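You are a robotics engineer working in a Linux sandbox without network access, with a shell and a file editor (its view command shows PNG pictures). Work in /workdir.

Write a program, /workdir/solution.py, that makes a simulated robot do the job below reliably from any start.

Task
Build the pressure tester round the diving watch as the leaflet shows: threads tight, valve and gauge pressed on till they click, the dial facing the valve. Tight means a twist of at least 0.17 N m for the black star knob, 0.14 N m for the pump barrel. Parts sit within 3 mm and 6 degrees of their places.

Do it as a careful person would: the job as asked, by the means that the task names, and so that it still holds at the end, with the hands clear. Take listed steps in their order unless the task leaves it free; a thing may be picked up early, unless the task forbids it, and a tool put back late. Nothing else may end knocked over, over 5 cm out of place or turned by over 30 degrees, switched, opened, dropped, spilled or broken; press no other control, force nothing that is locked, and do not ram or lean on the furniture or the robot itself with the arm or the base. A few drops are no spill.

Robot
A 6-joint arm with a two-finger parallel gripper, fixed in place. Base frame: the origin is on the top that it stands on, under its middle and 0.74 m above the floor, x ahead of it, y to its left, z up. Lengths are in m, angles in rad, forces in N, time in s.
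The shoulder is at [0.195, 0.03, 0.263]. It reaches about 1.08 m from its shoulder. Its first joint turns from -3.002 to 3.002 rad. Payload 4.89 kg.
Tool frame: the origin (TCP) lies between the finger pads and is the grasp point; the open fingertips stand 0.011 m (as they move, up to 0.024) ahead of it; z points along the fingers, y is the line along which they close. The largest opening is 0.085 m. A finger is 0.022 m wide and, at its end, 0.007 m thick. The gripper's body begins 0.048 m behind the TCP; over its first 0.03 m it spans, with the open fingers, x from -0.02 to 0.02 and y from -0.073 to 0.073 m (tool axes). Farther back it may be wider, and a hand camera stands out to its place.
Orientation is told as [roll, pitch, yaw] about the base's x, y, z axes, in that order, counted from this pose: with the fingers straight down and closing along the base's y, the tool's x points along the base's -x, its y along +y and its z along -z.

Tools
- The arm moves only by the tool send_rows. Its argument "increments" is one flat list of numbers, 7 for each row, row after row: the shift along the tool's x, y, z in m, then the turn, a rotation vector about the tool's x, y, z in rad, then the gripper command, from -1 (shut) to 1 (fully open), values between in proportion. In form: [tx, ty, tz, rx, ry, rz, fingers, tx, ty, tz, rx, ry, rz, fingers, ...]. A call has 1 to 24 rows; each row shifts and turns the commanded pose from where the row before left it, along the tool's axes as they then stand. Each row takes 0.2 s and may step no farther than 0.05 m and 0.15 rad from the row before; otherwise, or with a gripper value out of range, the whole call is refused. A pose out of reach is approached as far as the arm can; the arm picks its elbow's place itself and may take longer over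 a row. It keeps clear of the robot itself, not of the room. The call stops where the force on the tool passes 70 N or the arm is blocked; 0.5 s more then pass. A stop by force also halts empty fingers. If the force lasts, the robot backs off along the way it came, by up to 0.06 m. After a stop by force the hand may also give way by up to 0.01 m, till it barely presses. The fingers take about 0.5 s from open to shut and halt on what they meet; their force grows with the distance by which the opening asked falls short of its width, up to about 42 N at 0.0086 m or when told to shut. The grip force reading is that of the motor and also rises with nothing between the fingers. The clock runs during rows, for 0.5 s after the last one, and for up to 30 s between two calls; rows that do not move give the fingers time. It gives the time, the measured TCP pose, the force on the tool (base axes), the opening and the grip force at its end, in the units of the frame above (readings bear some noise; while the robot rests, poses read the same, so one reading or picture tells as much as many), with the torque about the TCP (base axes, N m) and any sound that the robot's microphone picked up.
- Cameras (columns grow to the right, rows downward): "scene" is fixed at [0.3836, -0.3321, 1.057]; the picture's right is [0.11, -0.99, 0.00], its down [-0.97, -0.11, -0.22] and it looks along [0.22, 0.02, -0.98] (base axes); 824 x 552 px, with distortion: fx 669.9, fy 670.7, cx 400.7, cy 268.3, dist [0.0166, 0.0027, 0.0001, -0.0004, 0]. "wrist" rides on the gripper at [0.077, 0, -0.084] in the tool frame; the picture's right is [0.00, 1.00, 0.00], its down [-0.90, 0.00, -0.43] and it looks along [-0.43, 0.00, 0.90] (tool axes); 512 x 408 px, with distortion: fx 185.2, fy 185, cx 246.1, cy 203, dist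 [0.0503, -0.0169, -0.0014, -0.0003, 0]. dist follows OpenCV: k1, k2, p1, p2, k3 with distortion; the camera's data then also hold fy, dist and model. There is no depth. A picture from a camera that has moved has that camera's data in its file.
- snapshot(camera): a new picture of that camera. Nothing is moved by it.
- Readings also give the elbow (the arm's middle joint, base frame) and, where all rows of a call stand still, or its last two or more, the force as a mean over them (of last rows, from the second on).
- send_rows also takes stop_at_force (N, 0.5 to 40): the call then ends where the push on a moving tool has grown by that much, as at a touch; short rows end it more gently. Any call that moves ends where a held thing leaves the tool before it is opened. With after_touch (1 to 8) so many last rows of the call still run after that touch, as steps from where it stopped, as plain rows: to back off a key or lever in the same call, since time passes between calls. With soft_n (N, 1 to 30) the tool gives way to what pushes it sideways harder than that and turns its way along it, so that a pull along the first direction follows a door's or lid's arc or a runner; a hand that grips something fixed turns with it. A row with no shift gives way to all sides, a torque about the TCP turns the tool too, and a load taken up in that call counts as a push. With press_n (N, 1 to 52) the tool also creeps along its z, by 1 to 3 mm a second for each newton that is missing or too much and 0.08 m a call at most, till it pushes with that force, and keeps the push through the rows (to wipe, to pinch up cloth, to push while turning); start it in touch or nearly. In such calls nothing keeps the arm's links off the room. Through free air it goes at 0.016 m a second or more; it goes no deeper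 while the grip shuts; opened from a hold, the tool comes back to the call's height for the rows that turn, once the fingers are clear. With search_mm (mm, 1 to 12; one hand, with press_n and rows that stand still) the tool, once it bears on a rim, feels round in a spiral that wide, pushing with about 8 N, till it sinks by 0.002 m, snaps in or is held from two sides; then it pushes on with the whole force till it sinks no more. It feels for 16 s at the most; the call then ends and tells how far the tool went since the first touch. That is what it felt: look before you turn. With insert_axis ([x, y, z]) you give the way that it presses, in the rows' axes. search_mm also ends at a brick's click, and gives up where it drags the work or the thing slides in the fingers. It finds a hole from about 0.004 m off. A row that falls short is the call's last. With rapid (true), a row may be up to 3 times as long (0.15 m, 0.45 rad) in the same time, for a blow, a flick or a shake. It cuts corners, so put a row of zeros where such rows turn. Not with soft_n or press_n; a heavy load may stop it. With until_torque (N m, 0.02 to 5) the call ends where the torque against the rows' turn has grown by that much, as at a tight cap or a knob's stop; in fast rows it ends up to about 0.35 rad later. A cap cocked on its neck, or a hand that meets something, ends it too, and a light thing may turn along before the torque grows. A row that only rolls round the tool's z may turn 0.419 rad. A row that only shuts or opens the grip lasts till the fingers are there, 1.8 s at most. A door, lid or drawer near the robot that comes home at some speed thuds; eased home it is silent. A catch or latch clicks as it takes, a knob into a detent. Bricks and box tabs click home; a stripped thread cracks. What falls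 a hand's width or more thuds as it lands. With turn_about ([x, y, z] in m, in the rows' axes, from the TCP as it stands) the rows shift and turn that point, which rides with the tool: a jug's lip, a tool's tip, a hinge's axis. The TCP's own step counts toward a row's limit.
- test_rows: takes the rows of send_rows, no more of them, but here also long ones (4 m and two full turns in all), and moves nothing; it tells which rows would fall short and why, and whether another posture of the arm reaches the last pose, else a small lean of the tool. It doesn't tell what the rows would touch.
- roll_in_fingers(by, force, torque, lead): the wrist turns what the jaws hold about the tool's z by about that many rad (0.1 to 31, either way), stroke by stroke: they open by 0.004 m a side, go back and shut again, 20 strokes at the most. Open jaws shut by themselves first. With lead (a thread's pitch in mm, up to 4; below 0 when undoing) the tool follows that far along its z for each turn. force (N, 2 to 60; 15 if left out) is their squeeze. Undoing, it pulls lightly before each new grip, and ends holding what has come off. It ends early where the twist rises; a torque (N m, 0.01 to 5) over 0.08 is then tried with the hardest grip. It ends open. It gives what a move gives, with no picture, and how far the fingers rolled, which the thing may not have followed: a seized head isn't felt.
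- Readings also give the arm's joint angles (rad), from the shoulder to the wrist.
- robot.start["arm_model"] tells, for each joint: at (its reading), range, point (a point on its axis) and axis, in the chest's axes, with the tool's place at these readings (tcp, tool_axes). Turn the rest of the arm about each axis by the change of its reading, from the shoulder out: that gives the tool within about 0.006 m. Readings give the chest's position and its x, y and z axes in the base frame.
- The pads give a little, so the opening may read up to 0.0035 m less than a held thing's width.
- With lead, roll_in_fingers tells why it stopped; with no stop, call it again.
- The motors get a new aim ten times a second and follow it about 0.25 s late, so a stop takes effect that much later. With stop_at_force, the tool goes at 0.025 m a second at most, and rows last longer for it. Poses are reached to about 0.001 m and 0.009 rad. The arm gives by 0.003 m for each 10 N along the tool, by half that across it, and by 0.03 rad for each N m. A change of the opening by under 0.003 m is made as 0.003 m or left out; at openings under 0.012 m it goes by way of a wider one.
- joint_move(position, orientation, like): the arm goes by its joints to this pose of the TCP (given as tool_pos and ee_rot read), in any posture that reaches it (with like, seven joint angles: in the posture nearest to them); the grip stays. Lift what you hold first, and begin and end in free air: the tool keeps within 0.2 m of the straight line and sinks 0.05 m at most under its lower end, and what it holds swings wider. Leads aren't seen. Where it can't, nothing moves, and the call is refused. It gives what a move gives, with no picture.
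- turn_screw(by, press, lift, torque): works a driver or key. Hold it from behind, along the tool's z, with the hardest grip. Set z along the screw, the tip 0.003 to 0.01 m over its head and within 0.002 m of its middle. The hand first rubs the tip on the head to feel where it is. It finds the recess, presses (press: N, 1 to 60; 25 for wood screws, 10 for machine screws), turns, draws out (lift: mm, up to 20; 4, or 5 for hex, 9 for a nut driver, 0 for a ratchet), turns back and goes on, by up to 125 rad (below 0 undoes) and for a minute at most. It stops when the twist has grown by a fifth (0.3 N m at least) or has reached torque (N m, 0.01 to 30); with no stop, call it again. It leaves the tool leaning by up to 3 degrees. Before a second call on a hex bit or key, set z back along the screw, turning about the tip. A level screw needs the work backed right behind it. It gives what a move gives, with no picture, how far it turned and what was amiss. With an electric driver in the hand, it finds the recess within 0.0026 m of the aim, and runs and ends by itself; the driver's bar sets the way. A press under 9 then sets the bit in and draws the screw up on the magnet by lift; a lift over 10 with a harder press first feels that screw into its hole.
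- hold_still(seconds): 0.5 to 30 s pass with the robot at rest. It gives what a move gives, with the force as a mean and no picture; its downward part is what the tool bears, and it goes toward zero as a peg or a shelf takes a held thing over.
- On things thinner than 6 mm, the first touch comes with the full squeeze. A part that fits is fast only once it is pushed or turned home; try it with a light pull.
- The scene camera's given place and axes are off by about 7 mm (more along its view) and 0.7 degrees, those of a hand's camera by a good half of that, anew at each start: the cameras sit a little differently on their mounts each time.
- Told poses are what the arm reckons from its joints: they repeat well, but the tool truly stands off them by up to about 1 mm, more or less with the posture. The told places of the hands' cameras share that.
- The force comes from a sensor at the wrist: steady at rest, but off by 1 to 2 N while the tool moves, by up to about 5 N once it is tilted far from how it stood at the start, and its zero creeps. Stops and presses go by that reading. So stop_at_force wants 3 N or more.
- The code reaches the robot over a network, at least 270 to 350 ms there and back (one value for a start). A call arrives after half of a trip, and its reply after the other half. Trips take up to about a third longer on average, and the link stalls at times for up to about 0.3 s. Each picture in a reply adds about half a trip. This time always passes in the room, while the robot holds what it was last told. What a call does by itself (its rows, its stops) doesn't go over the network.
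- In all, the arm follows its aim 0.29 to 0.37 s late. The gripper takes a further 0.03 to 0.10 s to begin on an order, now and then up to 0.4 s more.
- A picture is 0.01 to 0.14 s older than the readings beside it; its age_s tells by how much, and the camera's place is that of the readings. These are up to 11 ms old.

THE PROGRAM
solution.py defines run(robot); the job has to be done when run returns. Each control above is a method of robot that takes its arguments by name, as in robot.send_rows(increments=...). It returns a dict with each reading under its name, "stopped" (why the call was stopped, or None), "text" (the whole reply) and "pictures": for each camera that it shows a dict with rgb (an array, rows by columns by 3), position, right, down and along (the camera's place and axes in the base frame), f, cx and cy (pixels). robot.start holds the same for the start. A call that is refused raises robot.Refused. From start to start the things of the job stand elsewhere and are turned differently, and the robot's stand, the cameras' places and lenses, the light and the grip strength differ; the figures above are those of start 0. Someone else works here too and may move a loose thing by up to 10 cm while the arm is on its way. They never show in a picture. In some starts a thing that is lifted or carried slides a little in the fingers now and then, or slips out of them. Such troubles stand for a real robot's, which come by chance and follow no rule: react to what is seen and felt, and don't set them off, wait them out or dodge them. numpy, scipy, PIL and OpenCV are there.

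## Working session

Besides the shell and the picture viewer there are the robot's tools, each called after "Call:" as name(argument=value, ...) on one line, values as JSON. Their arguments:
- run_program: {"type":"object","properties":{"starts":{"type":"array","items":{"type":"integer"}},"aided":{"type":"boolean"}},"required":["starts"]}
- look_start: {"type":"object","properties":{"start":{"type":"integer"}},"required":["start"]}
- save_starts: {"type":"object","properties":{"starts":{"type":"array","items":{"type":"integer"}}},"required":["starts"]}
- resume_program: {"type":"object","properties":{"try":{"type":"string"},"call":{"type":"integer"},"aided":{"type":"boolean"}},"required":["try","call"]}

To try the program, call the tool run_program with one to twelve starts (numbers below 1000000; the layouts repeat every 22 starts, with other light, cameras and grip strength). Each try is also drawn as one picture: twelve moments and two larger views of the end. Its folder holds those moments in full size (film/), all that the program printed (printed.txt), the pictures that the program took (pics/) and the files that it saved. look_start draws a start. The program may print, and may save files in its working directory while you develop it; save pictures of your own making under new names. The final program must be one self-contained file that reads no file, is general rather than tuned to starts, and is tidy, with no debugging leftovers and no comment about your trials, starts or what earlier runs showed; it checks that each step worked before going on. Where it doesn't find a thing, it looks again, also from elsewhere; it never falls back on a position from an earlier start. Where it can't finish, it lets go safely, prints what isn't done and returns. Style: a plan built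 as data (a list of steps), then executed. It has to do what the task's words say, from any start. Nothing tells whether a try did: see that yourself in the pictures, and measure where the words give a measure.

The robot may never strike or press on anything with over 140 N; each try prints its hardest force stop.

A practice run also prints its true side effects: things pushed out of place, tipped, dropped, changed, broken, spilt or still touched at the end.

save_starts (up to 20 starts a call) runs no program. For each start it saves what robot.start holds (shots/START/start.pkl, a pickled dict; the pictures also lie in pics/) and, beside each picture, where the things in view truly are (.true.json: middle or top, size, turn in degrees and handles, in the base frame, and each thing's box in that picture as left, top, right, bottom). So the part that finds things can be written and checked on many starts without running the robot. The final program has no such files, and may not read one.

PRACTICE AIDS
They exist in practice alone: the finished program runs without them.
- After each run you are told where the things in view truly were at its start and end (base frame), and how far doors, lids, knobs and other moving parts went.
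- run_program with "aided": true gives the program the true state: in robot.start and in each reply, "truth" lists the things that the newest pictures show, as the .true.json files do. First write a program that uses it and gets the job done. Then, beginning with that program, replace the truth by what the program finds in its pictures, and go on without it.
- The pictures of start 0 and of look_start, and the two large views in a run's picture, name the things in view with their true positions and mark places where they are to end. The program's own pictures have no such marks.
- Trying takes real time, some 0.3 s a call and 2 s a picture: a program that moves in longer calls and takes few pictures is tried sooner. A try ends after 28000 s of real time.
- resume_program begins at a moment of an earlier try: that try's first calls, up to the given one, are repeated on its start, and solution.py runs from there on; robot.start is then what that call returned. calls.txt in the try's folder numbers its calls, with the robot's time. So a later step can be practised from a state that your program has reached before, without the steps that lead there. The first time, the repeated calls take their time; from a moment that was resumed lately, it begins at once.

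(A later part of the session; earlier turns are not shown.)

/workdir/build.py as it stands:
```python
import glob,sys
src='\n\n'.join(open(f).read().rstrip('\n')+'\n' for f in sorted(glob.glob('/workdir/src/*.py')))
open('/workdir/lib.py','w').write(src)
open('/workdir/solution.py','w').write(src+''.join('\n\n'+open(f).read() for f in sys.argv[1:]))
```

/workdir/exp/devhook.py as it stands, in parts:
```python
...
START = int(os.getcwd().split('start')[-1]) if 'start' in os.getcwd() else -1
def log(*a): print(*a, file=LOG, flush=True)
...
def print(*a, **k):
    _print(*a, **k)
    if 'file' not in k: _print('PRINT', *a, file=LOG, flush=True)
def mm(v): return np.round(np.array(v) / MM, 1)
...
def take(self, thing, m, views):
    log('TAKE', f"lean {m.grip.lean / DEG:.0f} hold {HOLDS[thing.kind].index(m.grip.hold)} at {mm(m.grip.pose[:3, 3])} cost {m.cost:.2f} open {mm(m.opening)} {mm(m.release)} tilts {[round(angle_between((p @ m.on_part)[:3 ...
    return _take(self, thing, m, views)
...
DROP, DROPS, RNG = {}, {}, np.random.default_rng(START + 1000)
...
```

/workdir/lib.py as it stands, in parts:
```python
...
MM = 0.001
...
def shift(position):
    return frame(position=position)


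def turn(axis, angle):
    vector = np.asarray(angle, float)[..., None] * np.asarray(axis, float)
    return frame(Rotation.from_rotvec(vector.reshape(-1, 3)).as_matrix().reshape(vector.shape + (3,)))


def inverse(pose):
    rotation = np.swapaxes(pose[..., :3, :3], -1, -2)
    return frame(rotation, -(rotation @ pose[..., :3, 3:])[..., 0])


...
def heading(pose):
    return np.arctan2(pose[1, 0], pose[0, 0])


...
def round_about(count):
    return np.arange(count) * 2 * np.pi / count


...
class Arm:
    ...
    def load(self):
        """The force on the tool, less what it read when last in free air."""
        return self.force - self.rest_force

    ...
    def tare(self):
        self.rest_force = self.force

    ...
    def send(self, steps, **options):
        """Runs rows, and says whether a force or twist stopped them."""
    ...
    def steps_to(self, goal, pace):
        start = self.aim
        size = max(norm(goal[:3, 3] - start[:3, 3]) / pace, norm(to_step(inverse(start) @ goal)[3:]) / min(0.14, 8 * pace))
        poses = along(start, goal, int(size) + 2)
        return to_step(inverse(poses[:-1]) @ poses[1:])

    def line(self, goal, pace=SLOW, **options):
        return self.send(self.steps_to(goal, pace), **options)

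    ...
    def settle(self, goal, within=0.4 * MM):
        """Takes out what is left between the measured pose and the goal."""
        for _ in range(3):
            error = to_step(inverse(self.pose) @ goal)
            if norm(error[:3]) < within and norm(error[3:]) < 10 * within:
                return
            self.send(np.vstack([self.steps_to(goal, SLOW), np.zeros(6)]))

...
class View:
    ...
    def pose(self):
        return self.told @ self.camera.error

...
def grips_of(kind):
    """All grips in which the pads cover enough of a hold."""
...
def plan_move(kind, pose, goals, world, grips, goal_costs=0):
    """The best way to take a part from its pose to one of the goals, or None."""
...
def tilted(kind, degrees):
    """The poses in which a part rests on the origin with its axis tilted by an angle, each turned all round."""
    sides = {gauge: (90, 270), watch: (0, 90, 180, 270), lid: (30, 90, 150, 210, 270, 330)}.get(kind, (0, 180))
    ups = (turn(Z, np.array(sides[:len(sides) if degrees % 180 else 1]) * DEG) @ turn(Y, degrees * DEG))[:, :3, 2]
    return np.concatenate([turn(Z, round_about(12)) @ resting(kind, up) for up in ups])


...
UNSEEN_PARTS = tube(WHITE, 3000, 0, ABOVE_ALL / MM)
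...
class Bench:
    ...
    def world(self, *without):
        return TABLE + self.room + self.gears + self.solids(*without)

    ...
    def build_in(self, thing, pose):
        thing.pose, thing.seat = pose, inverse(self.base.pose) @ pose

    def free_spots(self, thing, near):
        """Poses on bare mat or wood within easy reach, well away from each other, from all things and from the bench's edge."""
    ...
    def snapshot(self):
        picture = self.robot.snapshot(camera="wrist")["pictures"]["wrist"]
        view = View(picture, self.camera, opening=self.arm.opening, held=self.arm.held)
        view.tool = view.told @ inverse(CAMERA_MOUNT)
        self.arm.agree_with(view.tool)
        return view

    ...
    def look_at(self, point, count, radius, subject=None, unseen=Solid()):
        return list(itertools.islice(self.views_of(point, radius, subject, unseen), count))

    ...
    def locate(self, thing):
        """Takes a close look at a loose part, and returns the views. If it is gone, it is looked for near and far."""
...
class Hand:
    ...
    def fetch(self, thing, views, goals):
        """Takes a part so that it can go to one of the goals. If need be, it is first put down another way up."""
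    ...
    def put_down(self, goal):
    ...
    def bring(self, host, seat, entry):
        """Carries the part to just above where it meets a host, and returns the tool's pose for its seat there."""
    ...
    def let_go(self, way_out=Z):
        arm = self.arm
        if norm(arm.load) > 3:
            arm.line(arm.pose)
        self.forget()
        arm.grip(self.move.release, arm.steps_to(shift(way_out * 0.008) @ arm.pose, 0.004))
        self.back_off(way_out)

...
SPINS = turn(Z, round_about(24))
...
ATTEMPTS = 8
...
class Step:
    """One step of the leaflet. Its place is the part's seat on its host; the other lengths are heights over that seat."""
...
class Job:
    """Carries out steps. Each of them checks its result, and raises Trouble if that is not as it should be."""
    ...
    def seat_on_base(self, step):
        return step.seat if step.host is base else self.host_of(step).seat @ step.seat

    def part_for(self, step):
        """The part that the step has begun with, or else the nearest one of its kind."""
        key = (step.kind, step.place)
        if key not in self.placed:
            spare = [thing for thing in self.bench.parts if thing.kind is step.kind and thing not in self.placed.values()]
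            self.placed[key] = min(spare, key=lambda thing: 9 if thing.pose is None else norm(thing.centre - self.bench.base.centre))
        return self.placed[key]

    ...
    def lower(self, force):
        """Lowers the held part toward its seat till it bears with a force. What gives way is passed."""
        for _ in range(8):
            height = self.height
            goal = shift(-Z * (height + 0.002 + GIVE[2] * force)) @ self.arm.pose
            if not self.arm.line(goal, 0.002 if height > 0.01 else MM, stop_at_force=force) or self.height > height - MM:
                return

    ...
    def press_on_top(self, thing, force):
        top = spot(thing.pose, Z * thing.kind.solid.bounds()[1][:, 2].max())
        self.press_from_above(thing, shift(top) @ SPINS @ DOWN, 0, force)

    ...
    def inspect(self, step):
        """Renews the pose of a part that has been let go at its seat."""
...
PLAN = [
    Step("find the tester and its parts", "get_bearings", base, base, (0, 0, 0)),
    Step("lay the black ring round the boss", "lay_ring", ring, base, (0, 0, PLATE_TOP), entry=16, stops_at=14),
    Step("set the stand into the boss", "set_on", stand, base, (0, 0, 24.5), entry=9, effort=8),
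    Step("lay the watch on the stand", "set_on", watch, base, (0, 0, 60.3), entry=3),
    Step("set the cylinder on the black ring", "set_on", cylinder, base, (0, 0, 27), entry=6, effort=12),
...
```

```bash
cd /workdir && python3 exp/t60.py 'the gauge on' | grep -v '[0-9] $' | cut -c1-260; python3 exp/t60.py 'knob' | grep -c SEARCH;  python3 exp/t60.py 'pump barrel onto' | grep -v '[0-9] $' | cut -c1-160
```

```text
     [err [-0.6 -0.9  1.4] tilt 0.5 true 1] ins 1.5 p12/191.4C p20/191.2C p28/190.7C p36/189.2C {true 0}
019_start1 SEARCH d(-2.3,1.5,-7.4) 
     [err [-0.5  1.1 -0.8] tilt 1.2 true 2] ins 0.0 p12/185.6C p20/185.2C p28/183.9C {true 0} !!uge does not sit right {true 0}
     [err [ 0.5 -1.5 -0.3] tilt 0.2 true 1] ins 1.6 p12/179.5C p20/179.1C p28/179.C p36/177.9C {true 0}
     [err [ 0.7 -1.   0.7] tilt 0.7 true 0] ins 1.6 p12/188.1C p20/187.9C p28/187.5C p36/186.5C {true 0}
     [err [-1.5 -0.9  0.2] tilt 1.0 true 2] ins 1.4 p12/194.C p20/193.8C p28/193.3C p36/192.6C {true 0}
019_start8 SEARCH d(-0.8,-0.9,-8.5) 
     [err [-0.4  0.5  1.5] tilt 0.5 true 5] ins 0.9 p12/194.5C p20/193.7C p28/193.3C p36/191.3C {true 0}
020_start10 SEARCH d(-4.0,1.0,-4.9) 
     [err [ 0.6 -1.3  1.5] tilt 0.5 true 1] ins 2.7 p12/192.1C p20/190.7C p28/190.C p36/189.9C p44/189.4C {true 0 yaw -2 z 0.173} PRESS40/2 {true 0 yaw -2 z 0.171}
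     [err [0.  0.  0.8] tilt 0.4 true 0] ins 1.6 p12/191.1C p20/190.9C p28/190.7C p36/190.2C p44/186.2C {true 0 yaw 0 z 0.171}
     [err [0.1 0.2 0.7] tilt 0.7 true 0] ins 2.3 p12/191.C p20/190.8C p28/190.4C p36/189.7C {true 0 yaw 0 z 0.171}
     [err [ 0.3 -1.3  0.4] tilt 0.5 true 1] ins 1.7 p12/190.6C p20/190.5C p28/190.3C p36/189.8C p44/188.8C {true 0 yaw 0 z 0.171}
     [err [ 0.1 -1.2  0.6] tilt 0.6 true 1] ins 1.9 p12/191.C p20/190.9C p28/190.5C p36/189.5C {true 0 yaw 0 z 0.171}
020_start2 SEARCH d(-1.6,1.5,-6.4) 
     [err [ 0.3 -0.1  0.5] tilt 0.7 true 1] ins 1.3 p12/190.1C p20/189.9C p28/189.6C p36/189.5C p44/188.3C {true 0 yaw 3 z 0.171}
     [err [-0.2  1.2  0.5] tilt 1.3 true 0] ins 1.2 p12/189.9C p20/189.9C p28/188.9C {true 0 yaw 1 z 0.171}
     [err [ 1.3 -0.5 -0. ] tilt 1.1 true 0] ins 1.1 p12/185.8C p20/185.4C p28/185.3C p36/185.2C p44/184.C {true 0 yaw 0 z 0.171}
021_start33 !!: dropped for practice 
     [err [-1.8 -0.5  1.4] tilt 0.3 true 2] ins 2.0 p12/194.9C p20/194.9C p28/194.7C p36/194.5C p44/193.1C {true 0 yaw 0 z 0.171}
021_start39 !!: dropped for practice 
     [err [-0.1  0.9  0.6] tilt 1.0 true 1] ins 1.5 p12/191.5C p20/191.4C p28/191.2C p36/190.5C p44/187.1C {true 0 yaw 0 z 0.171}
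1
     [err [-0.4 -0.6  1.5] tilt 0.1 true 0] ins 4.3
019_start1 SEARCH d(-1.5,0.0,-4.6) 
     [err [1.  1.1 1.1] tilt 0.3 true 1] ins 4.9
019_start3 !!ped out of the fingers !!p barrel was not found !!p barrel was not found !!p barrel was not found !!p barrel was not found
     [err [ 0.1 -0.6  1.3] tilt 0.5 true 0] ins 5.2
     [err [-1.7 -1.3 -0.1] tilt 0.1 true 0] ins 3.1
     [err [ 0.6 -0.3  0.7] tilt 0.2 true 0] ins 5.4
     [err [ 1.1 -1.8 -0.5] tilt 0.2 true 1] ins 4.2
020_start12 SEARCH d(-2.3,-3.1,-0.4) 
     [err [-0.3  0.9  2.1] tilt 0.5 true 0] ins 6.0
     [err [ 0.6 -0.2  0.5] tilt 0.5 true 1] ins 4.1
     [err [ 1.  -0.9 -0.3] tilt 0.4 true 0] ins 3.6
     [err [ 1.3 -1.3  0. ] tilt 0.0 true 1] ins 3.8
     [err [ 0.5 -0.2  0.2] tilt 0.2 true 0] ins 5.1
     [err [ 1.1 -0.4 -0.5] tilt 0.0 true 0] ins 4.1
     [err [ 0.2 -0.4  1.3] tilt 0.3 true 1] ins 4.6
021_start33 !! clear way for the arm !! clear way for the arm !! clear way for the arm !! clear way for the arm !! clear way for the arm !! clear way for the ar
021_start39 !!: dropped for practice 
     [err [1.8 0.9 0.8] tilt 0.5 true 0] ins 4.4Traceback (most recent call last):
  File "/workdir/exp/t60.py", line 13, in <module>
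    a = [float(x) for x in p.group(2).split()]; b = [float(x) for x in m.group(2).split()]
                           ^^^^^^^
AttributeError: 'NoneType' object has no attribute 'group'
```

```bash
cd /workdir && for k in 28 58; do echo "#### $k"; ./lq 021_start$k 210 | awk '/===== 2 /,0' | head -42; done
```

```text
#### 28
===== 2 set the stand into the boss call 116 t 266.2
located stand 0.81 [ 317.7 -278.9   27.4] err [ 0.7  0.1 -0.6] tilt 0.5 true 0
TAKE lean 7 hold 0 at [ 2.2  0.  52.1] cost 0.02 open 52.2 52.2 tilts [7, 8] to [ 170.2 -557.4   24.5] tilt 0
reached 0.83 [ 0.3  0.6 -0.1] [-0.   0.1 -0. ]
in hand [-0.1 -0.  -0. ] [-0.  0. -0.] [0.77 0.81] err [ 0.6 -0.3  0.5] tilt 0.5 true 0
INJECTED DROP stand 0.72 0
PRINT set the stand into the boss: dropped for practice
looked round stand 0.83 err [  42.8   31.5 -155.1] tilt 179.4 true 0 [(array([ 227., -502.,  175.]), 0)]
located stand 0.82 [ 269.7 -470.2   19.5] err [  42.7   31.8 -155.5] tilt 179.4 true 0
TAKE lean -135 hold 1 at [-12.1   0.    6.2] cost 2.29 open 28.0 28.0 tilts [45, 45] to [ 298.1 -319.9   26. ] tilt 90
reached 0.72 [-0.3 -0.7 -0.6] [-0.1  0.5  0.5]
  SHIFTED watch stand 163 tilt 0 -> 180 z 0.02
PRINT set the stand into the boss: the fingers did not shut on the watch stand as they should
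located stand 0.8 [ 269.3 -470.5   19.3] err [ 1.3 -0.5 -0.7] tilt 179.5 true 180
TAKE lean -135 hold 1 at [-12.1   0.    6.2] cost 2.28 open 28.0 28.0 tilts [45, 45] to [ 298.1 -319.9   26. ] tilt 90
reached 0.79 [-0.8 -0.4 -0.3] [-0.2 -0.   0.2]
PRINT set the stand into the boss: the fingers did not shut on the watch stand as they should
located stand 0.8 [ 268.9 -470.8   19.3] err [ 0.9 -0.8 -0.7] tilt 179.6 true 180
TAKE lean -135 hold 1 at [-12.1   0.    6.2] cost 2.28 open 28.0 28.0 tilts [45, 45] to [ 298.1 -319.9   26. ] tilt 90
reached 0.79 [ 0.  -0.5 -0.4] [-0.   0.1  0.1]
PRINT set the stand into the boss: the fingers did not shut on the watch stand as they should
located stand 0.8 [ 268.4 -470.9   19.4] err [ 1.4  0.1 -0.6] tilt 179.5 true 180
TAKE lean -135 hold 1 at [-12.1   0.    6.2] cost 2.28 open 28.0 28.0 tilts [45, 45] to [ 298.1 -319.9   26. ] tilt 90
reached 0.75 [ 0.1 -0.1 -0.4] [-0.   0.3  0.1]
PRINT set the stand into the boss: the fingers did not shut on the watch stand as they should
located stand 0.79 [ 268.4 -471.    19.3] err [ 1.4 -0.  -0.7] tilt 179.4 true 180
TAKE lean -135 hold 1 at [-12.1   0.    6.2] cost 2.28 open 28.0 28.0 tilts [44, 45] to [ 298.1 -319.9   26. ] tilt 90
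reached 0.76 [-0.1  0.3  0. ] [ 0.3 -0.3 -0.1]
PRINT set the stand into the boss: the fingers did not shut on the watch stand as they should
located stand 0.8 [ 268.5 -470.7   19.3] err [ 1.5 -0.7 -0.7] tilt 179.6 true 180
TAKE lean -135 hold 1 at [-12.1   0.    6.2] cost 2.28 open 28.0 28.0 tilts [45, 45] to [ 298.1 -319.9   26. ] tilt 90
reached 0.77 [ 0.1 -0.  -0.1] [-0.1  0.2  0.4]
PRINT set the stand into the boss: the fingers did not shut on the watch stand as they should
located stand 0.79 [ 268.5 -470.8   19.3] err [ 1.5 -0.8 -0.7] tilt 179.5 true 180
TAKE lean -135 hold 1 at [-12.1   0.    6.2] cost 2.28 open 28.0 28.0 tilts [45, 45] to [ 298.1 -319.9   26. ] tilt 90
reached 0.78 [ 0.3 -0.4  0.2] [ 0.   0.1 -0. ]
PRINT set the stand into the boss: the fingers did not shut on the watch stand as they should
Traceback (most recent call last):
  File "solution.py", line 2485, in run
    job.carry_out(step)
    ~~~~~~~~~~~~~^^^^^^
  File "solution.py", line 2515, in carry_out
#### 58
===== 2 set the stand into the boss call 144 t 310.1
  SHIFTED watch stand 78 tilt 0 -> 179 z 0.02
looked round stand 0.84 err [1.1 1.8 0.2] tilt 179.5 true 180 [(array([  54., -542.,   20.]), 180)]
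located stand 0.84 [  55.2 -540.5   19.5] err [ 1.2  1.5 -0.5] tilt 179.5 true 180
TAKE lean 150 hold 1 at [10.   0.   5.1] cost 2.29 open 28.0 28.0 tilts [30, 60] to [  64.5 -545.5   18. ] tilt 90
reached 0.74 [ 0.5  0.1 -0.7] [ 0.1  0.3 -0.5]
PRINT set the stand into the boss: the fingers did not shut on the watch stand as they should
located stand 0.84 [  55.4 -540.7   19.5] err [ 1.4  1.3 -0.5] tilt 179.6 true 180
TAKE lean 150 hold 1 at [10.   0.   5.1] cost 2.29 open 28.0 28.0 tilts [30, 60] to [  64.5 -545.5   18. ] tilt 90
reached 0.71 [-0.7  0.5 -0.6] [0.3 0.3 0.1]
PRINT set the stand into the boss: the fingers did not shut on the watch stand as they should
located stand 0.84 [  55.9 -541.2   19.5] err [ 0.9  0.8 -0.5] tilt 179.4 true 180
TAKE lean 150 hold 1 at [10.   0.   5.1] cost 2.29 open 28.0 28.0 tilts [30, 60] to [  64.5 -545.5   18. ] tilt 90
reached 0.7 [-0.  -0.2  0. ] [-0.3 -0.3  0.1]
PRINT set the stand into the boss: the fingers did not shut on the watch stand as they should
located stand 0.84 [  55.6 -541.4   19.6] err [ 0.6  0.6 -0.4] tilt 179.2 true 180
TAKE lean 150 hold 1 at [10.   0.   5.1] cost 2.29 open 28.0 28.0 tilts [30, 60] to [  64.5 -545.5   18. ] tilt 90
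reached 0.71 [-0.3  0.5 -0. ] [ 0.2  0.2 -0.5]
PRINT set the stand into the boss: the fingers did not shut on the watch stand as they should
located stand 0.83 [  56.4 -541.9   19.5] err [ 1.4  1.1 -0.5] tilt 179.5 true 180
TAKE lean 150 hold 1 at [10.   0.   5.1] cost 2.29 open 28.0 28.0 tilts [30, 60] to [  64.5 -545.5   18. ] tilt 90
reached 0.72 [-0.6  0.2 -0.4] [-0.1 -0.1  0.1]
PRINT set the stand into the boss: the fingers did not shut on the watch stand as they should
located stand 0.84 [  56.4 -541.9   19.4] err [ 1.4  1.1 -0.6] tilt 179.7 true 180
TAKE lean 150 hold 1 at [10.   0.   5.1] cost 2.29 open 28.0 28.0 tilts [30, 60] to [  64.5 -545.5   18. ] tilt 90
reached 0.71 [-0.9  0.2  0.4] [0.1 0.1 0.2]
PRINT set the stand into the boss: the fingers did not shut on the watch stand as they should
located stand 0.83 [  56.7 -542.3   19.6] err [ 0.7  0.7 -0.4] tilt 178.8 true 180
TAKE lean 150 hold 1 at [10.   0.   5.1] cost 2.29 open 28.0 28.0 tilts [29, 60] to [  64.5 -545.5   18. ] tilt 90
reached 0.7 [-0.1 -0.8  0.1] [-0.2 -0.1 -0. ]
PRINT set the stand into the boss: the fingers did not shut on the watch stand as they should
located stand 0.84 [  56.4 -542.5   19.5] err [ 0.4  0.5 -0.5] tilt 179.3 true 180
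TAKE lean 150 hold 1 at [10.   0.   5.1] cost 2.29 open 28.0 28.0 tilts [30, 60] to [  64.5 -545.5   18. ] tilt 90
reached 0.71 [-0.2 -0.9  0.1] [-0.  -0.3 -0.2]
PRINT set the stand into the boss: the fingers did not shut on the watch stand as they should
Traceback (most recent call last):
  File "solution.py", line 2485, in run
    job.carry_out(step)
    ~~~~~~~~~~~~~^^^^^^
  File "solution.py", line 2515, in carry_out
    return _carry_out(self, step)
  File "solution.py", line 2100, in carry_out
```

```bash
cd /workdir && grep -A1 '^reached' runs/021_start58/log.txt | grep send | tail -3 | cut -c1-150; grep -A1 '^reached' runs/021_start28/log.txt | grep send | tail -3| cut -c1-150; grep -h 'TAKE' runs/0{19,20,21}_*/log.txt | wc -l; for d in runs/0{19,20,21}_*; do awk -v d=$d '/^located/{k=$2; t=$NF} /^TAKE/{if ($5!="0" ) s=k" from "t" lean "$3" hold "$5; else s=""} /^reached/{r=1; next} r&&/send/{ if (s!="") {for(i=1;i<=NF;i++) if($i=="o") print substr(d,6), s, "open", $(i+1), $(i+2)}; r=0}' $d/log.txt; done | sort -k2,2 -k8,8 | awk '{print}' | uniq | cut -c1-90
```

```text
293 send 1  t723 [  60.3 -534.7   33.6] F [ 1.9 -0.9 -0.7] T [-0.01, 0.25, -0.13] o 17.6 38.1  
317 send 1  t791 [  60.1 -534.    33.7] F [ 1.2 -1.7  0.4] T [0.09, 0.14, -0.13] o 17.6 37.6  
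340 send 1  t858 [  59.8 -534.6   33.7] F [ 1.4 -1.8  1.6] T [0.12, 0.15, -0.15] o 17.6 37.3  
253 send 1  t638 [ 276.3 -479.1   32. ] F [-0.8 -1.5  0. ] T [0.16, -0.11, -0.18] o 17.7 40.9  
274 send 1  t698 [ 273.6 -481.    32.4] F [-0.2 -1.5  0.9] T [0.13, -0.09, -0.08] o 17.7 40.7  
295 send 1  t757 [ 273.3 -480.8   32.3] F [-0.6 -1.7  0.1] T [0.16, -0.12, -0.15] o 17.7 40.5  
471
019_start0 barrel from 90 lean -60 hold 1 open 22.4 39.4
019_start1 barrel from 90 lean 60 hold 1 open 22.4 41.8
019_start5 barrel from 88 lean -60 hold 1 open 21.6 30.4
020_start10 barrel from 84 lean 52 hold 1 open 22.3 35.1
020_start15 barrel from 90 lean -52 hold 1 open 22.3 43.3
020_start16 barrel from 84 lean -52 hold 1 open 22.4 33.7
020_start20 barrel from 90 lean 105 hold 1 open 22.3 34.7
020_start21 barrel from 87 lean 60 hold 1 open 22.4 40.3
021_start39 barrel from 76 lean -60 hold 1 open 22.0 38.6
020_start10 gauge from 90 lean -90 hold 1 open 50.0 39.7
021_start33 gauge from 90 lean 90 hold 3 open 50.0 48.2
021_start33 lid from 148 lean -90 hold 1 open 20.4 41.1
021_start31 seal from 0 lean 60 hold 2 open 50.8 2.2
021_start28 stand from 0 lean -135 hold 1 open 17.7 40.5
021_start28 stand from 180 lean -135 hold 1 open 17.7 40.5
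021_start28 stand from 180 lean -135 hold 1 open 17.7 40.6
021_start28 stand from 180 lean -135 hold 1 open 17.7 40.7
021_start28 stand from 180 lean -135 hold 1 open 17.7 40.9
021_start28 stand from 180 lean -135 hold 1 open 17.7 41.0
021_start58 stand from 180 lean 150 hold 1 open 17.6 37.0
021_start58 stand from 180 lean 150 hold 1 open 17.6 37.3
021_start58 stand from 180 lean 150 hold 1 open 17.6 37.5
021_start58 stand from 180 lean 150 hold 1 open 17.6 37.6
021_start58 stand from 180 lean 150 hold 1 open 17.6 37.8
021_start58 stand from 180 lean 150 hold 1 open 17.6 38.0
021_start58 stand from 180 lean 150 hold 1 open 17.6 38.1
020_start2 valve from 87 lean 0 hold 2 open 24.9 41.2
019_start6 watch from 10 lean 15 hold 1 open 36.8 40.9
019_start8 watch from 18 lean -15 hold 1 open 36.9 38.9
020_start15 watch from 23 lean -22 hold 1 open 36.8 36.5
020_start19 watch from 6 lean 7 hold 1 open 36.8 37.0
021_start29 watch from 22 lean -15 hold 1 open 36.8 38.2
021_start35 watch from 12 lean 22 hold 1 open 36.8 42.1
021_start40 watch from 0 lean 60 hold 1 open 37.2 39.6
```

```bash
cd /workdir && for k in 22 25 29 35; do echo "#### $k"; ./lq 021_start$k 230 | awk '/===== 4 /,0' | grep -vE '^(reached|in hand|  |Traceback)' | head -22; done; ./lq 021_start33 230 | awk '/===== 22 /,0' | head -12
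```

```text
#### 22
===== 4 set the cylinder on the black ring call 201 t 464.3
located cylinder 0.74 [312.9  -2.7  45.4] err [-1.1  0.3  0.4] tilt 12.3 true 12
TAKE lean 38 hold 0 at [ 9.2  0.  82.9] cost 0.46 open 75.2 75.2 tilts [27, 38] to [ 523.  -358.4   27. ] tilt 0
INJECTED DROP cylinder 0.27 21
PRINT set the cylinder on the black ring: dropped for practice
looked round cylinder 0.56 err [-0.4  0.2 -0. ] tilt 90.0 true 90 [(array([444.,  10.,  38.]), 90)]
located cylinder 0.51 [443.1  10.5  37.5] err [-0.9  0.5 -0.5] tilt 90.3 true 90
TAKE lean -45 hold 0 at [-10.6   0.   81.6] cost 0.77 open 75.2 75.2 tilts [47, 45] to [ 523.  -358.4   27. ] tilt 0
PRINT set the cylinder on the black ring: the clear cylinder has been moved
looked round cylinder 0.49  [(array([444.,  10.,  38.]), 90)]
SURVEY leaflet 0.52 boards [0.69, 0.7, 0.79, 0.73] mount [2.8 0.7 0.3] [ 0.2  0.2 -0.3]  cylinder:MISSING seal:83/1 lid:63/2 knob:76/1 knob:76/1 knob:74/1 valve:73/1 gauge:62/2 barrel:82/1 plunger:71/0
SURVEY leaflet 0.59 boards [0.68, 0.68, 0.82, 0.66] mount [ 2.6 -0.5 -0.6] [ 0.1  0.1 -0.4]  cylinder:MISSING seal:83/1 lid:63/1 knob:75/1 knob:73/1 knob:67/1 valve:77/1 gauge:80/1 barrel:79/1 plunger:MISSING
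SURVEY leaflet 0.6 boards [0.68, 0.75, 0.79, 0.7] mount [ 2.3  0.1 -0.1] [ 0.1  0.2 -0.3]  cylinder:MISSING seal:80/1 lid:63/1 knob:77/1 knob:76/1 knob:76/1 valve:78/1 gauge:73/1 barrel:83/1 plunger:70/1
PRINT set the cylinder on the black ring: the clear cylinder was not found
SURVEY leaflet 0.61 boards [0.71, 0.69, 0.76, 0.68] mount [ 1.2 -0.6  0.3] [ 0.1  0.5 -0.2]  cylinder:MISSING seal:82/1 lid:65/2 knob:76/1 knob:76/1 knob:75/1 valve:76/0 gauge:77/1 barrel:82/1 plunger:72/1
SURVEY leaflet 0.6 boards [0.67, 0.75, 0.79, 0.63] mount [ 2.5  0.2 -0.2] [ 0.1  0.2 -0.3]  cylinder:MISSING seal:80/1 lid:65/1 knob:78/1 knob:77/2 knob:73/1 valve:77/1 gauge:73/1 barrel:83/1 plunger:71/1
SURVEY leaflet 0.6 boards [0.68, 0.66, 0.82, 0.62] mount [ 2.3 -0.4 -0.3] [-0.   0.2 -0.4]  cylinder:MISSING seal:82/1 lid:63/0 knob:76/1 knob:72/1 knob:67/1 valve:76/0 gauge:80/1 barrel:79/1 plunger:73/1
SURVEY leaflet 0.56 boards [0.69, 0.68, 0.8, 0.72] mount [2.4 1.  0. ] [ 0.3  0.4 -0.3]  cylinder:MISSING seal:81/1 lid:66/1 knob:77/1 knob:76/1 knob:71/1 valve:71/1 gauge:74/1 barrel:82/1 plunger:76/1
PRINT set the cylinder on the black ring: the clear cylinder was not found
SURVEY leaflet 0.6 boards [0.68, 0.74, 0.79, 0.7] mount [ 2.1  0.2 -0.2] [ 0.1  0.3 -0.3]  cylinder:MISSING seal:81/1 lid:63/1 knob:77/2 knob:76/1 knob:76/1 valve:78/1 gauge:74/1 barrel:81/1 plunger:70/1
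SURVEY leaflet 0.6 boards [0.67, 0.67, 0.82, 0.62] mount [ 3.1 -0.2 -0.4] [ 0.1  0.1 -0.4]  cylinder:MISSING seal:81/0 lid:66/1 knob:74/1 knob:74/1 knob:68/1 valve:76/1 gauge:79/1 barrel:80/0 plunger:MISSING
SURVEY leaflet 0.64 boards [0.7, 0.7, 0.81, 0.68] mount [ 0.7 -1.1 -1.1] [-0.   0.3 -0.3]  cylinder:49/2 seal:82/2 lid:63/2 knob:77/2 knob:74/2 knob:73/2 valve:75/2 gauge:81/2 barrel:81/2 plunger:75/2
#### 25
===== 4 set the cylinder on the black ring call 261 t 568.3
located cylinder 0.57 [ 439.4 -439.5   45.9] err [ 0.4 -0.5 -0.1] tilt 13.9 true 14
TAKE lean -7 hold 0 at [-1.6  0.  83.4] cost 0.02 open 75.2 75.2 tilts [7, 8] to [ 245.7 -559.5   27. ] tilt 0
INJECTED DROP cylinder 0.66 24
PRINT set the cylinder on the black ring: dropped for practice
looked round cylinder -1  [(array([ 270., -395.,   46.]), 77)]
SURVEY leaflet 0.66 boards [0.68, 0.81, 0.68, 0.74] mount [ 0.9 -0.9 -0.6] [ 0.1 -0.  -0. ]  cylinder:MISSING seal:MISSING lid:67/20 knob:78/0 knob:72/1 knob:72/1 valve:76/2 gauge:68/1 barrel:78/1 plunger:75/1
SURVEY leaflet 0.45 boards [0.71, 0.83, 0.58, 0.64] mount [ 0.3 -1.2 -0.6] [ 0.1 -0.  -0.1]  cylinder:MISSING seal:MISSING lid:71/1 knob:74/1 knob:73/1 knob:73/1 valve:78/2 gauge:71/1 barrel:84/1 plunger:68/1
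SURVEY leaflet 0.62 boards [0.68, 0.79, 0.65, 0.74] mount [ 0.5 -1.4 -0.4] [ 0.1 -0.  -0. ]  cylinder:MISSING seal:MISSING lid:70/1 knob:69/2 knob:68/1 knob:67/1 valve:77/2 gauge:68/2 barrel:75/1 plunger:67/2
SURVEY leaflet 0.64 boards [0.72, 0.8, 0.66, 0.74] mount [-0.  -1.1 -0.2] [ 0.3  0.  -0. ]  cylinder:MISSING seal:84/2 lid:71/1 knob:76/1 knob:73/1 knob:69/1 valve:69/2 gauge:71/2 barrel:78/1 plunger:72/1
PRINT set the cylinder on the black ring: the clear cylinder was not found
SURVEY leaflet 0.53 boards [0.72, 0.8, 0.66, 0.77] mount [ 1.1 -1.4 -0.6] [ 0.2 -0.1 -0.1]  cylinder:MISSING seal:MISSING lid:70/2 knob:71/2 knob:65/1 knob:62/2 valve:76/2 gauge:67/2 barrel:73/1 plunger:66/2
SURVEY leaflet 0.58 boards [0.69, 0.79, 0.68, 0.77] mount [ 0.7 -0.5 -1. ] [ 0.3 -0.1 -0. ]  cylinder:MISSING seal:MISSING lid:69/1 knob:69/1 knob:66/1 knob:66/1 valve:75/3 gauge:69/2 barrel:76/2 plunger:70/2
SURVEY leaflet 0.63 boards [0.67, 0.77, 0.64, 0.79] mount [ 0.8 -1.2 -0.7] [ 0.2 -0.  -0. ]  cylinder:MISSING seal:84/1 lid:72/2 knob:78/2 knob:74/1 knob:71/1 valve:76/2 gauge:73/2 barrel:79/2 plunger:69/2
SURVEY leaflet 0.61 boards [0.69, 0.8, 0.64, 0.72] mount [ 0.3 -0.9 -0.3] [0.3 0.1 0. ]  cylinder:MISSING seal:84/1 lid:71/1 knob:78/1 knob:73/1 knob:66/1 valve:64/2 gauge:73/2 barrel:75/2 plunger:70/2
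PRINT set the cylinder on the black ring: the clear cylinder was not found
SURVEY leaflet 0.21 boards [0.7, 0.83, 0.59, 0.65] mount [ 0.3 -1.2 -0.8] [ 0.2 -0.1 -0.1]  cylinder:MISSING seal:84/1 lid:69/1 knob:73/1 knob:73/1 knob:73/1 valve:79/2 gauge:71/1 barrel:83/1 plunger:68/2
SURVEY leaflet 0.65 boards [0.68, 0.79, 0.68, 0.72] mount [ 0.5 -1.2 -0.2] [ 0.  0. -0.]  cylinder:MISSING seal:MISSING lid:67/21 knob:77/0 knob:72/1 knob:71/1 valve:74/3 gauge:67/1 barrel:76/2 plunger:74/1
SURVEY leaflet 0.55 boards [0.66, 0.79, 0.67, 0.72] mount [ 0.4 -0.6 -0.2] [ 0.2 -0.   0. ]  cylinder:50/350 seal:MISSING lid:72/1 knob:74/1 knob:70/1 knob:68/1 valve:77/2 gauge:69/2 barrel:74/2 plunger:68/2
SURVEY leaflet 0.6 boards [0.73, 0.78, 0.68, 0.78] mount [ 0.  -0.9 -0.4] [ 0.3  0.1 -0. ]  cylinder:MISSING seal:84/1 lid:70/1 knob:73/1 knob:72/1 knob:69/1 valve:71/2 gauge:71/1 barrel:78/1 plunger:65/1
PRINT set the cylinder on the black ring: the clear cylinder was not found
SURVEY leaflet 0.6 boards [0.7, 0.8, 0.68, 0.72] mount [-0.7 -0.1 -0.2] [0.4 0.  0. ]  cylinder:MISSING seal:84/1 lid:70/1 knob:73/1 knob:73/1 knob:73/1 valve:72/2 gauge:72/2 barrel:73/2 plunger:75/1
#### 29
===== 4 set the cylinder on the black ring call 306 t 734.6
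located cylinder 0.63 [488.7  20.7  48.1] err [-1.3  0.7  0.1] tilt 0.1 true 0
TAKE lean 7 hold 0 at [ 1.6  0.  83.4] cost 0.02 open 75.2 75.2 tilts [7, 8] to [ 557.2 -219.7   27. ] tilt 0
INJECTED DROP cylinder 0.85 0
PRINT set the cylinder on the black ring: dropped for practice
looked round cylinder -1  [(array([ 553., -196.,   74.]), 26)]
SURVEY leaflet 0.66 boards [0.78, 0.77, 0.72, 0.69] mount [-0.5  0.3 -0.6] [ 0.3  0.5 -0.1]  cylinder:MISSING seal:83/2 lid:69/2 knob:75/2 knob:75/1 knob:73/2 valve:70/1 gauge:79/2 barrel:84/2 plunger:65/2
SURVEY leaflet 0.41 boards [0.76, 0.75, 0.77, 0.69] mount [-0.4  1.2 -0.5] [ 0.3  0.4 -0.1]  cylinder:MISSING seal:82/2 lid:68/2 knob:76/1 knob:73/2 knob:73/1 valve:71/1 gauge:77/1 barrel:83/2 plunger:70/2
SURVEY leaflet 0.31 boards [0.8, 0.37, 0.69, 0.75] mount [-1.   1.1 -1. ] [ 0.4  0.4 -0.2]  cylinder:MISSING seal:83/1 lid:66/1 knob:75/2 knob:72/1 knob:70/1 valve:54/1 gauge:74/1 barrel:84/1 plunger:68/1
SURVEY leaflet 0.64 boards [0.83, 0.73, 0.69, 0.76] mount [-0.9  0.7 -0.7] [ 0.3  0.5 -0.1]  cylinder:MISSING seal:81/1 lid:73/1 knob:72/2 knob:72/1 knob:64/1 valve:67/1 gauge:75/1 barrel:79/1 plunger:71/1
PRINT set the cylinder on the black ring: the clear cylinder was not found
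SURVEY leaflet 0.66 boards [0.82, 0.71, 0.7, 0.76] mount [-0.7  1.2 -1.1] [ 0.4  0.4 -0.1]  cylinder:MISSING seal:84/1 lid:65/1 knob:75/1 knob:75/1 knob:73/1 valve:54/1 gauge:74/1 barrel:82/1 plunger:56/1
SURVEY leaflet 0.34 boards [0.8, 0.71, 0.69, 0.75] mount [-0.3  1.3 -1.1] [ 0.5  0.4 -0.2]  cylinder:MISSING seal:83/2 lid:65/2 knob:76/1 knob:76/2 knob:73/1 valve:54/1 gauge:76/1 barrel:83/1 plunger:55/1
SURVEY leaflet 0.61 boards [0.78, 0.73, 0.75, 0.61] mount [-0.7  1.7 -0.1] [ 0.2  0.5 -0.3]  cylinder:MISSING seal:81/3 lid:63/22 knob:76/3 knob:74/1 knob:72/3 valve:57/2 gauge:76/2 barrel:80/2 plunger:62/4
SURVEY leaflet 0.6 boards [0.72, 0.74, 0.76, 0.68] mount [-0.5  0.8 -0.9] [ 0.3  0.4 -0.1]  cylinder:MISSING seal:83/1 lid:71/2 knob:76/1 knob:70/1 knob:70/2 valve:72/0 gauge:74/1 barrel:82/1 plunger:75/1
PRINT set the cylinder on the black ring: the clear cylinder was not found
SURVEY leaflet 0.4 boards [0.75, 0.76, 0.76, 0.69] mount [-0.   1.  -0.6] [ 0.3  0.3 -0.1]  cylinder:MISSING seal:83/2 lid:66/2 knob:75/1 knob:74/2 knob:73/1 valve:70/1 gauge:77/1 barrel:82/2 plunger:72/2
SURVEY leaflet 0.42 boards [0.79, 0.54, 0.73, 0.7] mount [-0.7  0.4 -0.7] [ 0.3  0.5 -0.2]  cylinder:MISSING seal:83/1 lid:69/2 knob:76/2 knob:75/1 knob:73/2 valve:70/1 gauge:78/1 barrel:83/1 plunger:65/2
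SURVEY leaflet 0.6 boards [0.77, 0.76, 0.78, 0.75] mount [-0.7  0.9 -0.9] [ 0.3  0.4 -0.1]  cylinder:MISSING seal:83/1 lid:72/1 knob:76/1 knob:73/1 knob:71/1 valve:68/1 gauge:75/1 barrel:80/1 plunger:78/2
SURVEY leaflet 0.65 boards [0.78, 0.77, 0.74, 0.76] mount [-0.3  1.1 -0.9] [ 0.4  0.4 -0.2]  cylinder:MISSING seal:84/1 lid:68/1 knob:75/1 knob:75/2 knob:73/1 valve:66/0 gauge:76/1 barrel:80/1 plunger:66/1
PRINT set the cylinder on the black ring: the clear cylinder was not found
SURVEY leaflet 0.47 boards [0.74, 0.44, 0.75, 0.67] mount [-1.1  0.3 -0.4] [ 0.3  0.5 -0.1]  cylinder:MISSING seal:81/1 lid:63/20 knob:75/2 knob:73/1 knob:72/1 valve:67/1 gauge:59/4 barrel:81/1 plunger:71/2
#### 35
===== 4 set the cylinder on the black ring call 312 t 674.8
located cylinder 0.63 [ 407.1 -398.2   40.2] err [1.1 0.8 0.2] tilt 0.0 true 0
TAKE lean -7 hold 0 at [-1.2  0.  80.5] cost 0.02 open 75.2 75.2 tilts [7, 8] to [ 238.8 -548.9   27. ] tilt 0
INJECTED DROP cylinder 0.87 10
PRINT set the cylinder on the black ring: dropped for practice
looked round cylinder -1  [(array([ 279., -342.,   38.]), 90)]
SURVEY leaflet 0.31 boards [0.67, 0.73, 0.83, 0.7] mount [0.1 1.3 3.7] [-0.5  0.   0.3]  cylinder:MISSING seal:74/1 lid:72/2 knob:73/1 knob:72/1 knob:71/1 valve:71/1 gauge:71/1 barrel:74/2 plunger:61/2
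SURVEY leaflet 0.58 boards [0.68, 0.72, 0.77, 0.71] mount [-0.3  1.2  3.3] [-0.5  0.2  0.3]  cylinder:MISSING seal:73/1 lid:68/2 knob:76/1 knob:72/1 knob:70/1 valve:70/1 gauge:71/1 barrel:74/2 plunger:60/2
SURVEY leaflet 0.59 boards [0.68, 0.72, 0.73, 0.7] mount [-0.7  1.7  3.8] [-0.4  0.2  0.4]  cylinder:55/2 seal:75/0 lid:67/1 knob:73/2 knob:72/1 knob:67/1 valve:69/1 gauge:59/7 barrel:76/1 plunger:62/3
SURVEY leaflet 0.61 boards [0.72, 0.73, 0.76, 0.71] mount [-0.8  1.2  3.6] [-0.5  0.1  0.3]  cylinder:MISSING seal:75/1 lid:73/1 knob:75/1 knob:75/1 knob:73/1 valve:73/1 gauge:73/1 barrel:77/1 plunger:64/1
PRINT set the cylinder on the black ring: the clear cylinder was not found
SURVEY leaflet 0.62 boards [0.66, 0.7, 0.73, 0.71] mount [-0.7  1.3  3.7] [-0.5  0.2  0.3]  cylinder:MISSING seal:72/1 lid:72/1 knob:77/1 knob:71/1 knob:70/1 valve:70/1 gauge:73/1 barrel:78/1 plunger:63/1
SURVEY leaflet 0.59 boards [0.67, 0.71, 0.73, 0.72] mount [-0.5  1.9  3.7] [-0.5  0.2  0.4]  cylinder:MISSING seal:75/0 lid:70/1 knob:75/1 knob:71/1 knob:69/1 valve:69/1 gauge:70/1 barrel:78/1 plunger:63/1
SURVEY leaflet 0.59 boards [0.68, 0.75, 0.79, 0.7] mount [-0.6  1.   3.6] [-0.6  0.1  0.4]  cylinder:66/552 seal:76/1 lid:71/2 knob:73/2 knob:69/1 knob:68/1 valve:62/1 gauge:65/1 barrel:78/1 plunger:61/2
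SURVEY leaflet 0.31 boards [0.64, 0.73, 0.8, 0.67] mount [0.3 0.7 3.8] [-0.5 -0.   0.4]  cylinder:-6/2 seal:70/1 lid:68/1 knob:70/1 knob:70/1 knob:69/1 valve:67/1 gauge:72/1 barrel:74/1 plunger:61/1
PRINT set the cylinder on the black ring: the clear cylinder was not found
SURVEY leaflet 0.57 boards [0.67, 0.72, 0.74, 0.71] mount [-0.4  1.   3.4] [-0.5  0.3  0.3]  cylinder:MISSING seal:71/2 lid:70/2 knob:77/2 knob:72/2 knob:71/2 valve:70/2 gauge:72/1 barrel:74/2 plunger:60/2
SURVEY leaflet 0.55 boards [0.72, 0.74, 0.77, 0.7] mount [-1.4  1.9  3.6] [-0.4  0.2  0.4]  cylinder:MISSING seal:76/1 lid:69/1 knob:74/1 knob:72/1 knob:69/1 valve:68/1 gauge:68/1 barrel:76/1 plunger:61/1
SURVEY leaflet 0.59 boards [0.71, 0.76, 0.77, 0.71] mount [-0.9  1.7  3.6] [-0.4  0.1  0.3]  cylinder:MISSING seal:76/1 lid:71/2 knob:75/1 knob:72/1 knob:69/1 valve:66/1 gauge:67/1 barrel:74/1 plunger:61/2
SURVEY leaflet 0.62 boards [0.68, 0.75, 0.77, 0.68] mount [0.6 1.8 3.9] [-0.4  0.   0.3]  cylinder:MISSING seal:73/1 lid:67/2 knob:74/2 knob:73/2 knob:68/2 valve:72/2 gauge:74/1 barrel:71/2 plunger:60/3
PRINT set the cylinder on the black ring: the clear cylinder was not found
SURVEY leaflet 0.63 boards [0.66, 0.74, 0.81, 0.69] mount [-0.   1.4  4.1] [-0.6  0.   0.3]  cylinder:MISSING seal:70/1 lid:72/2 knob:74/1 knob:70/2 knob:66/2 valve:73/2 gauge:78/1 barrel:73/2 plunger:60/2
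===== 22 screw the pump barrel onto its stud call 1519 t 3360.9
located barrel 0.78 [  86.  -650.3   17.4] err [-1.  -1.3  0.4] tilt 96.0 true 96
TAKE lean -52 hold 1 at [-19.5   0.   61. ] cost 1.71 open 28.8 37.8 tilts [52, 52] to [ 384.1 -483.6    8. ] tilt 0
PRINT screw the pump barrel onto its stud: no clear way for the arm
located barrel 0.81 [  86.  -650.1   17.4] err [-1.  -1.1  0.4] tilt 96.0 true 96
TAKE lean -52 hold 1 at [-19.5   0.   61. ] cost 1.71 open 28.8 37.8 tilts [52, 52] to [ 384.1 -483.6    8. ] tilt 0
PRINT screw the pump barrel onto its stud: no clear way for the arm
located barrel 0.78 [  85.9 -650.3   17.4] err [-1.1 -1.3  0.4] tilt 96.0 true 96
TAKE lean -52 hold 1 at [-19.5   0.   61. ] cost 1.70 open 28.8 37.8 tilts [52, 52] to [ 384.1 -483.6    8. ] tilt 0
PRINT screw the pump barrel onto its stud: no clear way for the arm
located barrel 0.81 [  86.  -650.2   17.5] err [-1.  -1.2  0.5] tilt 96.0 true 96
TAKE lean -52 hold 1 at [-19.5   0.   61. ] cost 1.70 open 28.8 37.8 tilts [52, 52] to [ 384.1 -483.6    8. ] tilt 0
```

```bash
cd /workdir && python3 - <<'EOF'
import json,glob
for s in range(22):
    T=json.load(open(glob.glob(f'shots/{s}/pics/*scene*.true.json')[0]))
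    T=T if isinstance(T,list) else T.get('things',T)
    d={t['name']:t for t in T}
    print(s,[(n.split()[-1],d[n]['tilt'],d[n]['centre'][2]) for n in ('chamber lid','red bleed valve','clear cylinder') if n in d])
EOF
cat exp/sub.py; grep -n "def " src/10_solid.py
```

```text
0 [('lid', 9, 0.021), ('valve', 87, 0.015), ('cylinder', 12, 0.045)]
1 [('lid', 0, 0.025), ('valve', 87, 0.007), ('cylinder', 16, 0.046)]
2 [('lid', 13, 0.032), ('valve', 87, 0.007), ('cylinder', 8, 0.044)]
3 [('lid', 0, 0.017), ('valve', 87, 0.007), ('cylinder', 14, 0.046)]
4 [('lid', 0, 0.025), ('valve', 87, 0.007), ('cylinder', 0, 0.048)]
5 [('lid', 8, 0.029), ('valve', 53, 0.013), ('cylinder', 0, 0.048)]
6 [('lid', 7, 0.032), ('valve', 87, 0.007), ('cylinder', 0, 0.048)]
7 [('lid', 10, 0.033), ('valve', 87, 0.007), ('cylinder', 0, 0.048)]
8 [('lid', 9, 0.024), ('valve', 87, 0.015), ('cylinder', 0, 0.048)]
9 [('lid', 8, 0.024), ('valve', 63, 0.011), ('cylinder', 0, 0.048)]
10 [('lid', 0, 0.025), ('valve', 87, 0.015), ('cylinder', 0, 0.04)]
11 [('lid', 7, 0.022), ('valve', 87, 0.015), ('cylinder', 0, 0.048)]
12 [('lid', 0, 0.025), ('valve', 87, 0.015), ('cylinder', 0, 0.048)]
13 [('lid', 0, 0.025), ('valve', 87, 0.015), ('cylinder', 9, 0.044)]
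14 [('lid', 12, 0.034), ('valve', 87, 0.015), ('cylinder', 0, 0.048)]
15 [('lid', 7, 0.023), ('valve', 87, 0.007), ('cylinder', 0, 0.04)]
16 [('lid', 0, 0.025), ('valve', 86, 0.007), ('cylinder', 0, 0.04)]
17 [('lid', 7, 0.022), ('valve', 87, 0.007), ('cylinder', 0, 0.048)]
18 [('lid', 7, 0.023), ('valve', 87, 0.015), ('cylinder', 0, 0.048)]
19 [('lid', 0, 0.025), ('valve', 87, 0.007), ('cylinder', 0, 0.04)]
20 [('lid', 0, 0.025), ('valve', 87, 0.007), ('cylinder', 0, 0.04)]
21 [('lid', 9, 0.026), ('valve', 87, 0.015), ('cylinder', 0, 0.048)]
def sub(path, old, new, count=1):
    path = path if '/' in path else next(f for f in __import__('glob').glob('/workdir/src/' + path + '*.py'))
    s = open(path).read()
    assert s.count(old) >= 1, (path, old)
    open(path, 'w').write(s.replace(old, new, count))
10:    def __init__(self, poses=np.zeros((0, 4, 4)), sizes=np.zeros((0, 3)), boxes=(), colours=()):
15:    def __len__(self):
18:    def __add__(self, other):
21:    def __getitem__(self, which):
24:    def at(self, pose):
27:    def bounds(self):
35:    def within(self, low, high):
39:    def between(self, start, end, radius):
45:    def distance(self, points, cap):
67:    def cast(self, origin, rays):
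92:    def colour_of(self, piece):
95:    def edges(self, spacing):
123:    def outline(self, eye, spacing):
138:    def middle(self):
143:    def centred(self):
147:    def extent(self):
152:    def spacing(self):
157:    def skin(self, spacing):
177:def spread(half, spacing):
182:def union(solids):
187:def tube(colour, radius, low, high, bore=0.0, x=0.0, y=0.0):
192:def block(colour, xs, ys, zs):
197:def bar(colour, start, end, across, width, thickness):
205:def copies(solid, angles):
```

```bash
cd /workdir && cat > exp/e6.py <<'EOF'
def truth_line(robot, job):
    job.bench.snapshot()
    v, l = robot.truth['red bleed valve'][0], robot.truth['chamber lid'][0]
    nip = np.array(l['centre']) 
    return f"valve {mm(v['centre'])} tilt {v['tilt']} lid {mm(l['centre'])} yaw {l['yaw']} tilt {l['tilt']}"
def probe_valve(self, _):
    arm, bench, hand, robot = self.arm, self.bench, self.hand, self.arm.robot
    step = PLAN[20]
    host = next(t for t in bench.parts if t.kind is lid)
    bench.locate(host)
    bench.build_in(host, shift(host.pose[:3, 3]) @ turn(Z, heading(host.pose)))
    thing = self.part_for(step); DROPS[thing] = True
    views = bench.locate(thing)
    goal = self.seat_on_base(step) @ shift(Z * step.stops_at * MM)
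    hand.fetch(thing, views, goal @ SPINS)
    self.spin = turn(Z, heading(inverse(host.pose) @ hand.move.goal))
    seat = self.tool_at_seat = hand.bring(host, step.seat @ self.spin, step.entry * MM)
    log('AIM', mm(seat[:3, 3]), 'tool y', seat[:3, 1], truth_line(robot, self), 'now', mm(arm.pose[:3, 3] - seat[:3, 3]))
    found = []
    grid = [(0, 0)] + [(r * np.cos(a), r * np.sin(a)) for r, n in ((0.8, 6), (1.6, 10), (2.5, 10)) for a in round_about(n)]
    for x, y in grid:
        top = shift((x * MM, y * MM, 0.0095)) @ seat
        arm.line(shift(Z * (0.0095 - self.height)) @ arm.pose, 0.004)
        arm.send(np.vstack([arm.steps_to(top, 0.002), np.zeros(6)])); arm.tare(); before = mm(arm.pose[:3, 3] - seat[:3, 3])
        arm.line(shift(-Z * 0.0125) @ arm.pose, 0.0006, stop_at_force=3)
        d = mm(arm.pose[:3, 3] - seat[:3, 3]); found.append(d)
        log('PROBE', before, d, arm.load, arm.clicks, truth_line(robot, self) if len(found) % 7 == 1 else '')
    found = np.array(found); low = found[found[:, 2] < found[:, 2].min() + 1.0]
    x, y = low[:, :2].mean(0)
    arm.line(shift(Z * (0.0095 - self.height)) @ arm.pose, 0.004)
    arm.settle(shift((x * MM, y * MM, 0.0095)) @ seat); arm.tare()
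    for force in (3, 5, 8, 12, 16):
        self.lower(force)
        log('DOWN', force, mm(arm.pose[:3, 3] - seat[:3, 3]), arm.load, arm.clicks, truth_line(robot, self))
    hand.let_go()
    log('LETGO', truth_line(robot, self))
    try:
        self.inspect(step)
        self.press_on_top(thing, 40); self.inspect(step)
    except Trouble as t: log('trouble', t)
    log('END', truth_line(robot, self), arm.clicks)
    host.seat = None
def drop_cylinder(self, _):
    arm, bench, hand, robot = self.arm, self.bench, self.hand, self.arm.robot
    thing = next(t for t in bench.parts if t.kind is cylinder); DROPS[thing] = True
    views = bench.locate(thing)
    spots = bench.free_spots(thing, thing.centre)
    m = next(m for m in (plan_move(cylinder, thing.pose, s @ tilted(cylinder, 90), bench.world(thing), grips_of(cylinder)) for s in spots[START % 3:] + spots) if m)
    hand.take(thing, m, views); hand.put_down(m.goal)
    bench.snapshot()
    point = np.array(robot.truth['clear cylinder'][0]['centre']); thing.pose = shift(point - thing.centre) @ thing.pose
    log('CYL', mm(point), len(robot.shots))
    bench.look_at(point * (1, 1, 0) + (0.03, 0.04, 0.02), 4, 0.1, thing, UNSEEN_PARTS)
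    bench.look_at(point, 6, 0.025, thing)
    log('CYL END', robot.truth['clear cylinder'][0], len(robot.shots))
Job.probe_valve, Job.drop_cylinder, ATTEMPTS = probe_valve, drop_cylinder, 2
choose = lambda plan: [plan[0], Step('probe', 'probe_valve', valve, lid, (0, 0, 0)), Step('cyl', 'drop_cylinder', cylinder, base, (0, 0, 0))]
EOF
python3 build.py exp/devhook.py exp/e6.py
```

```text
(no output)
```

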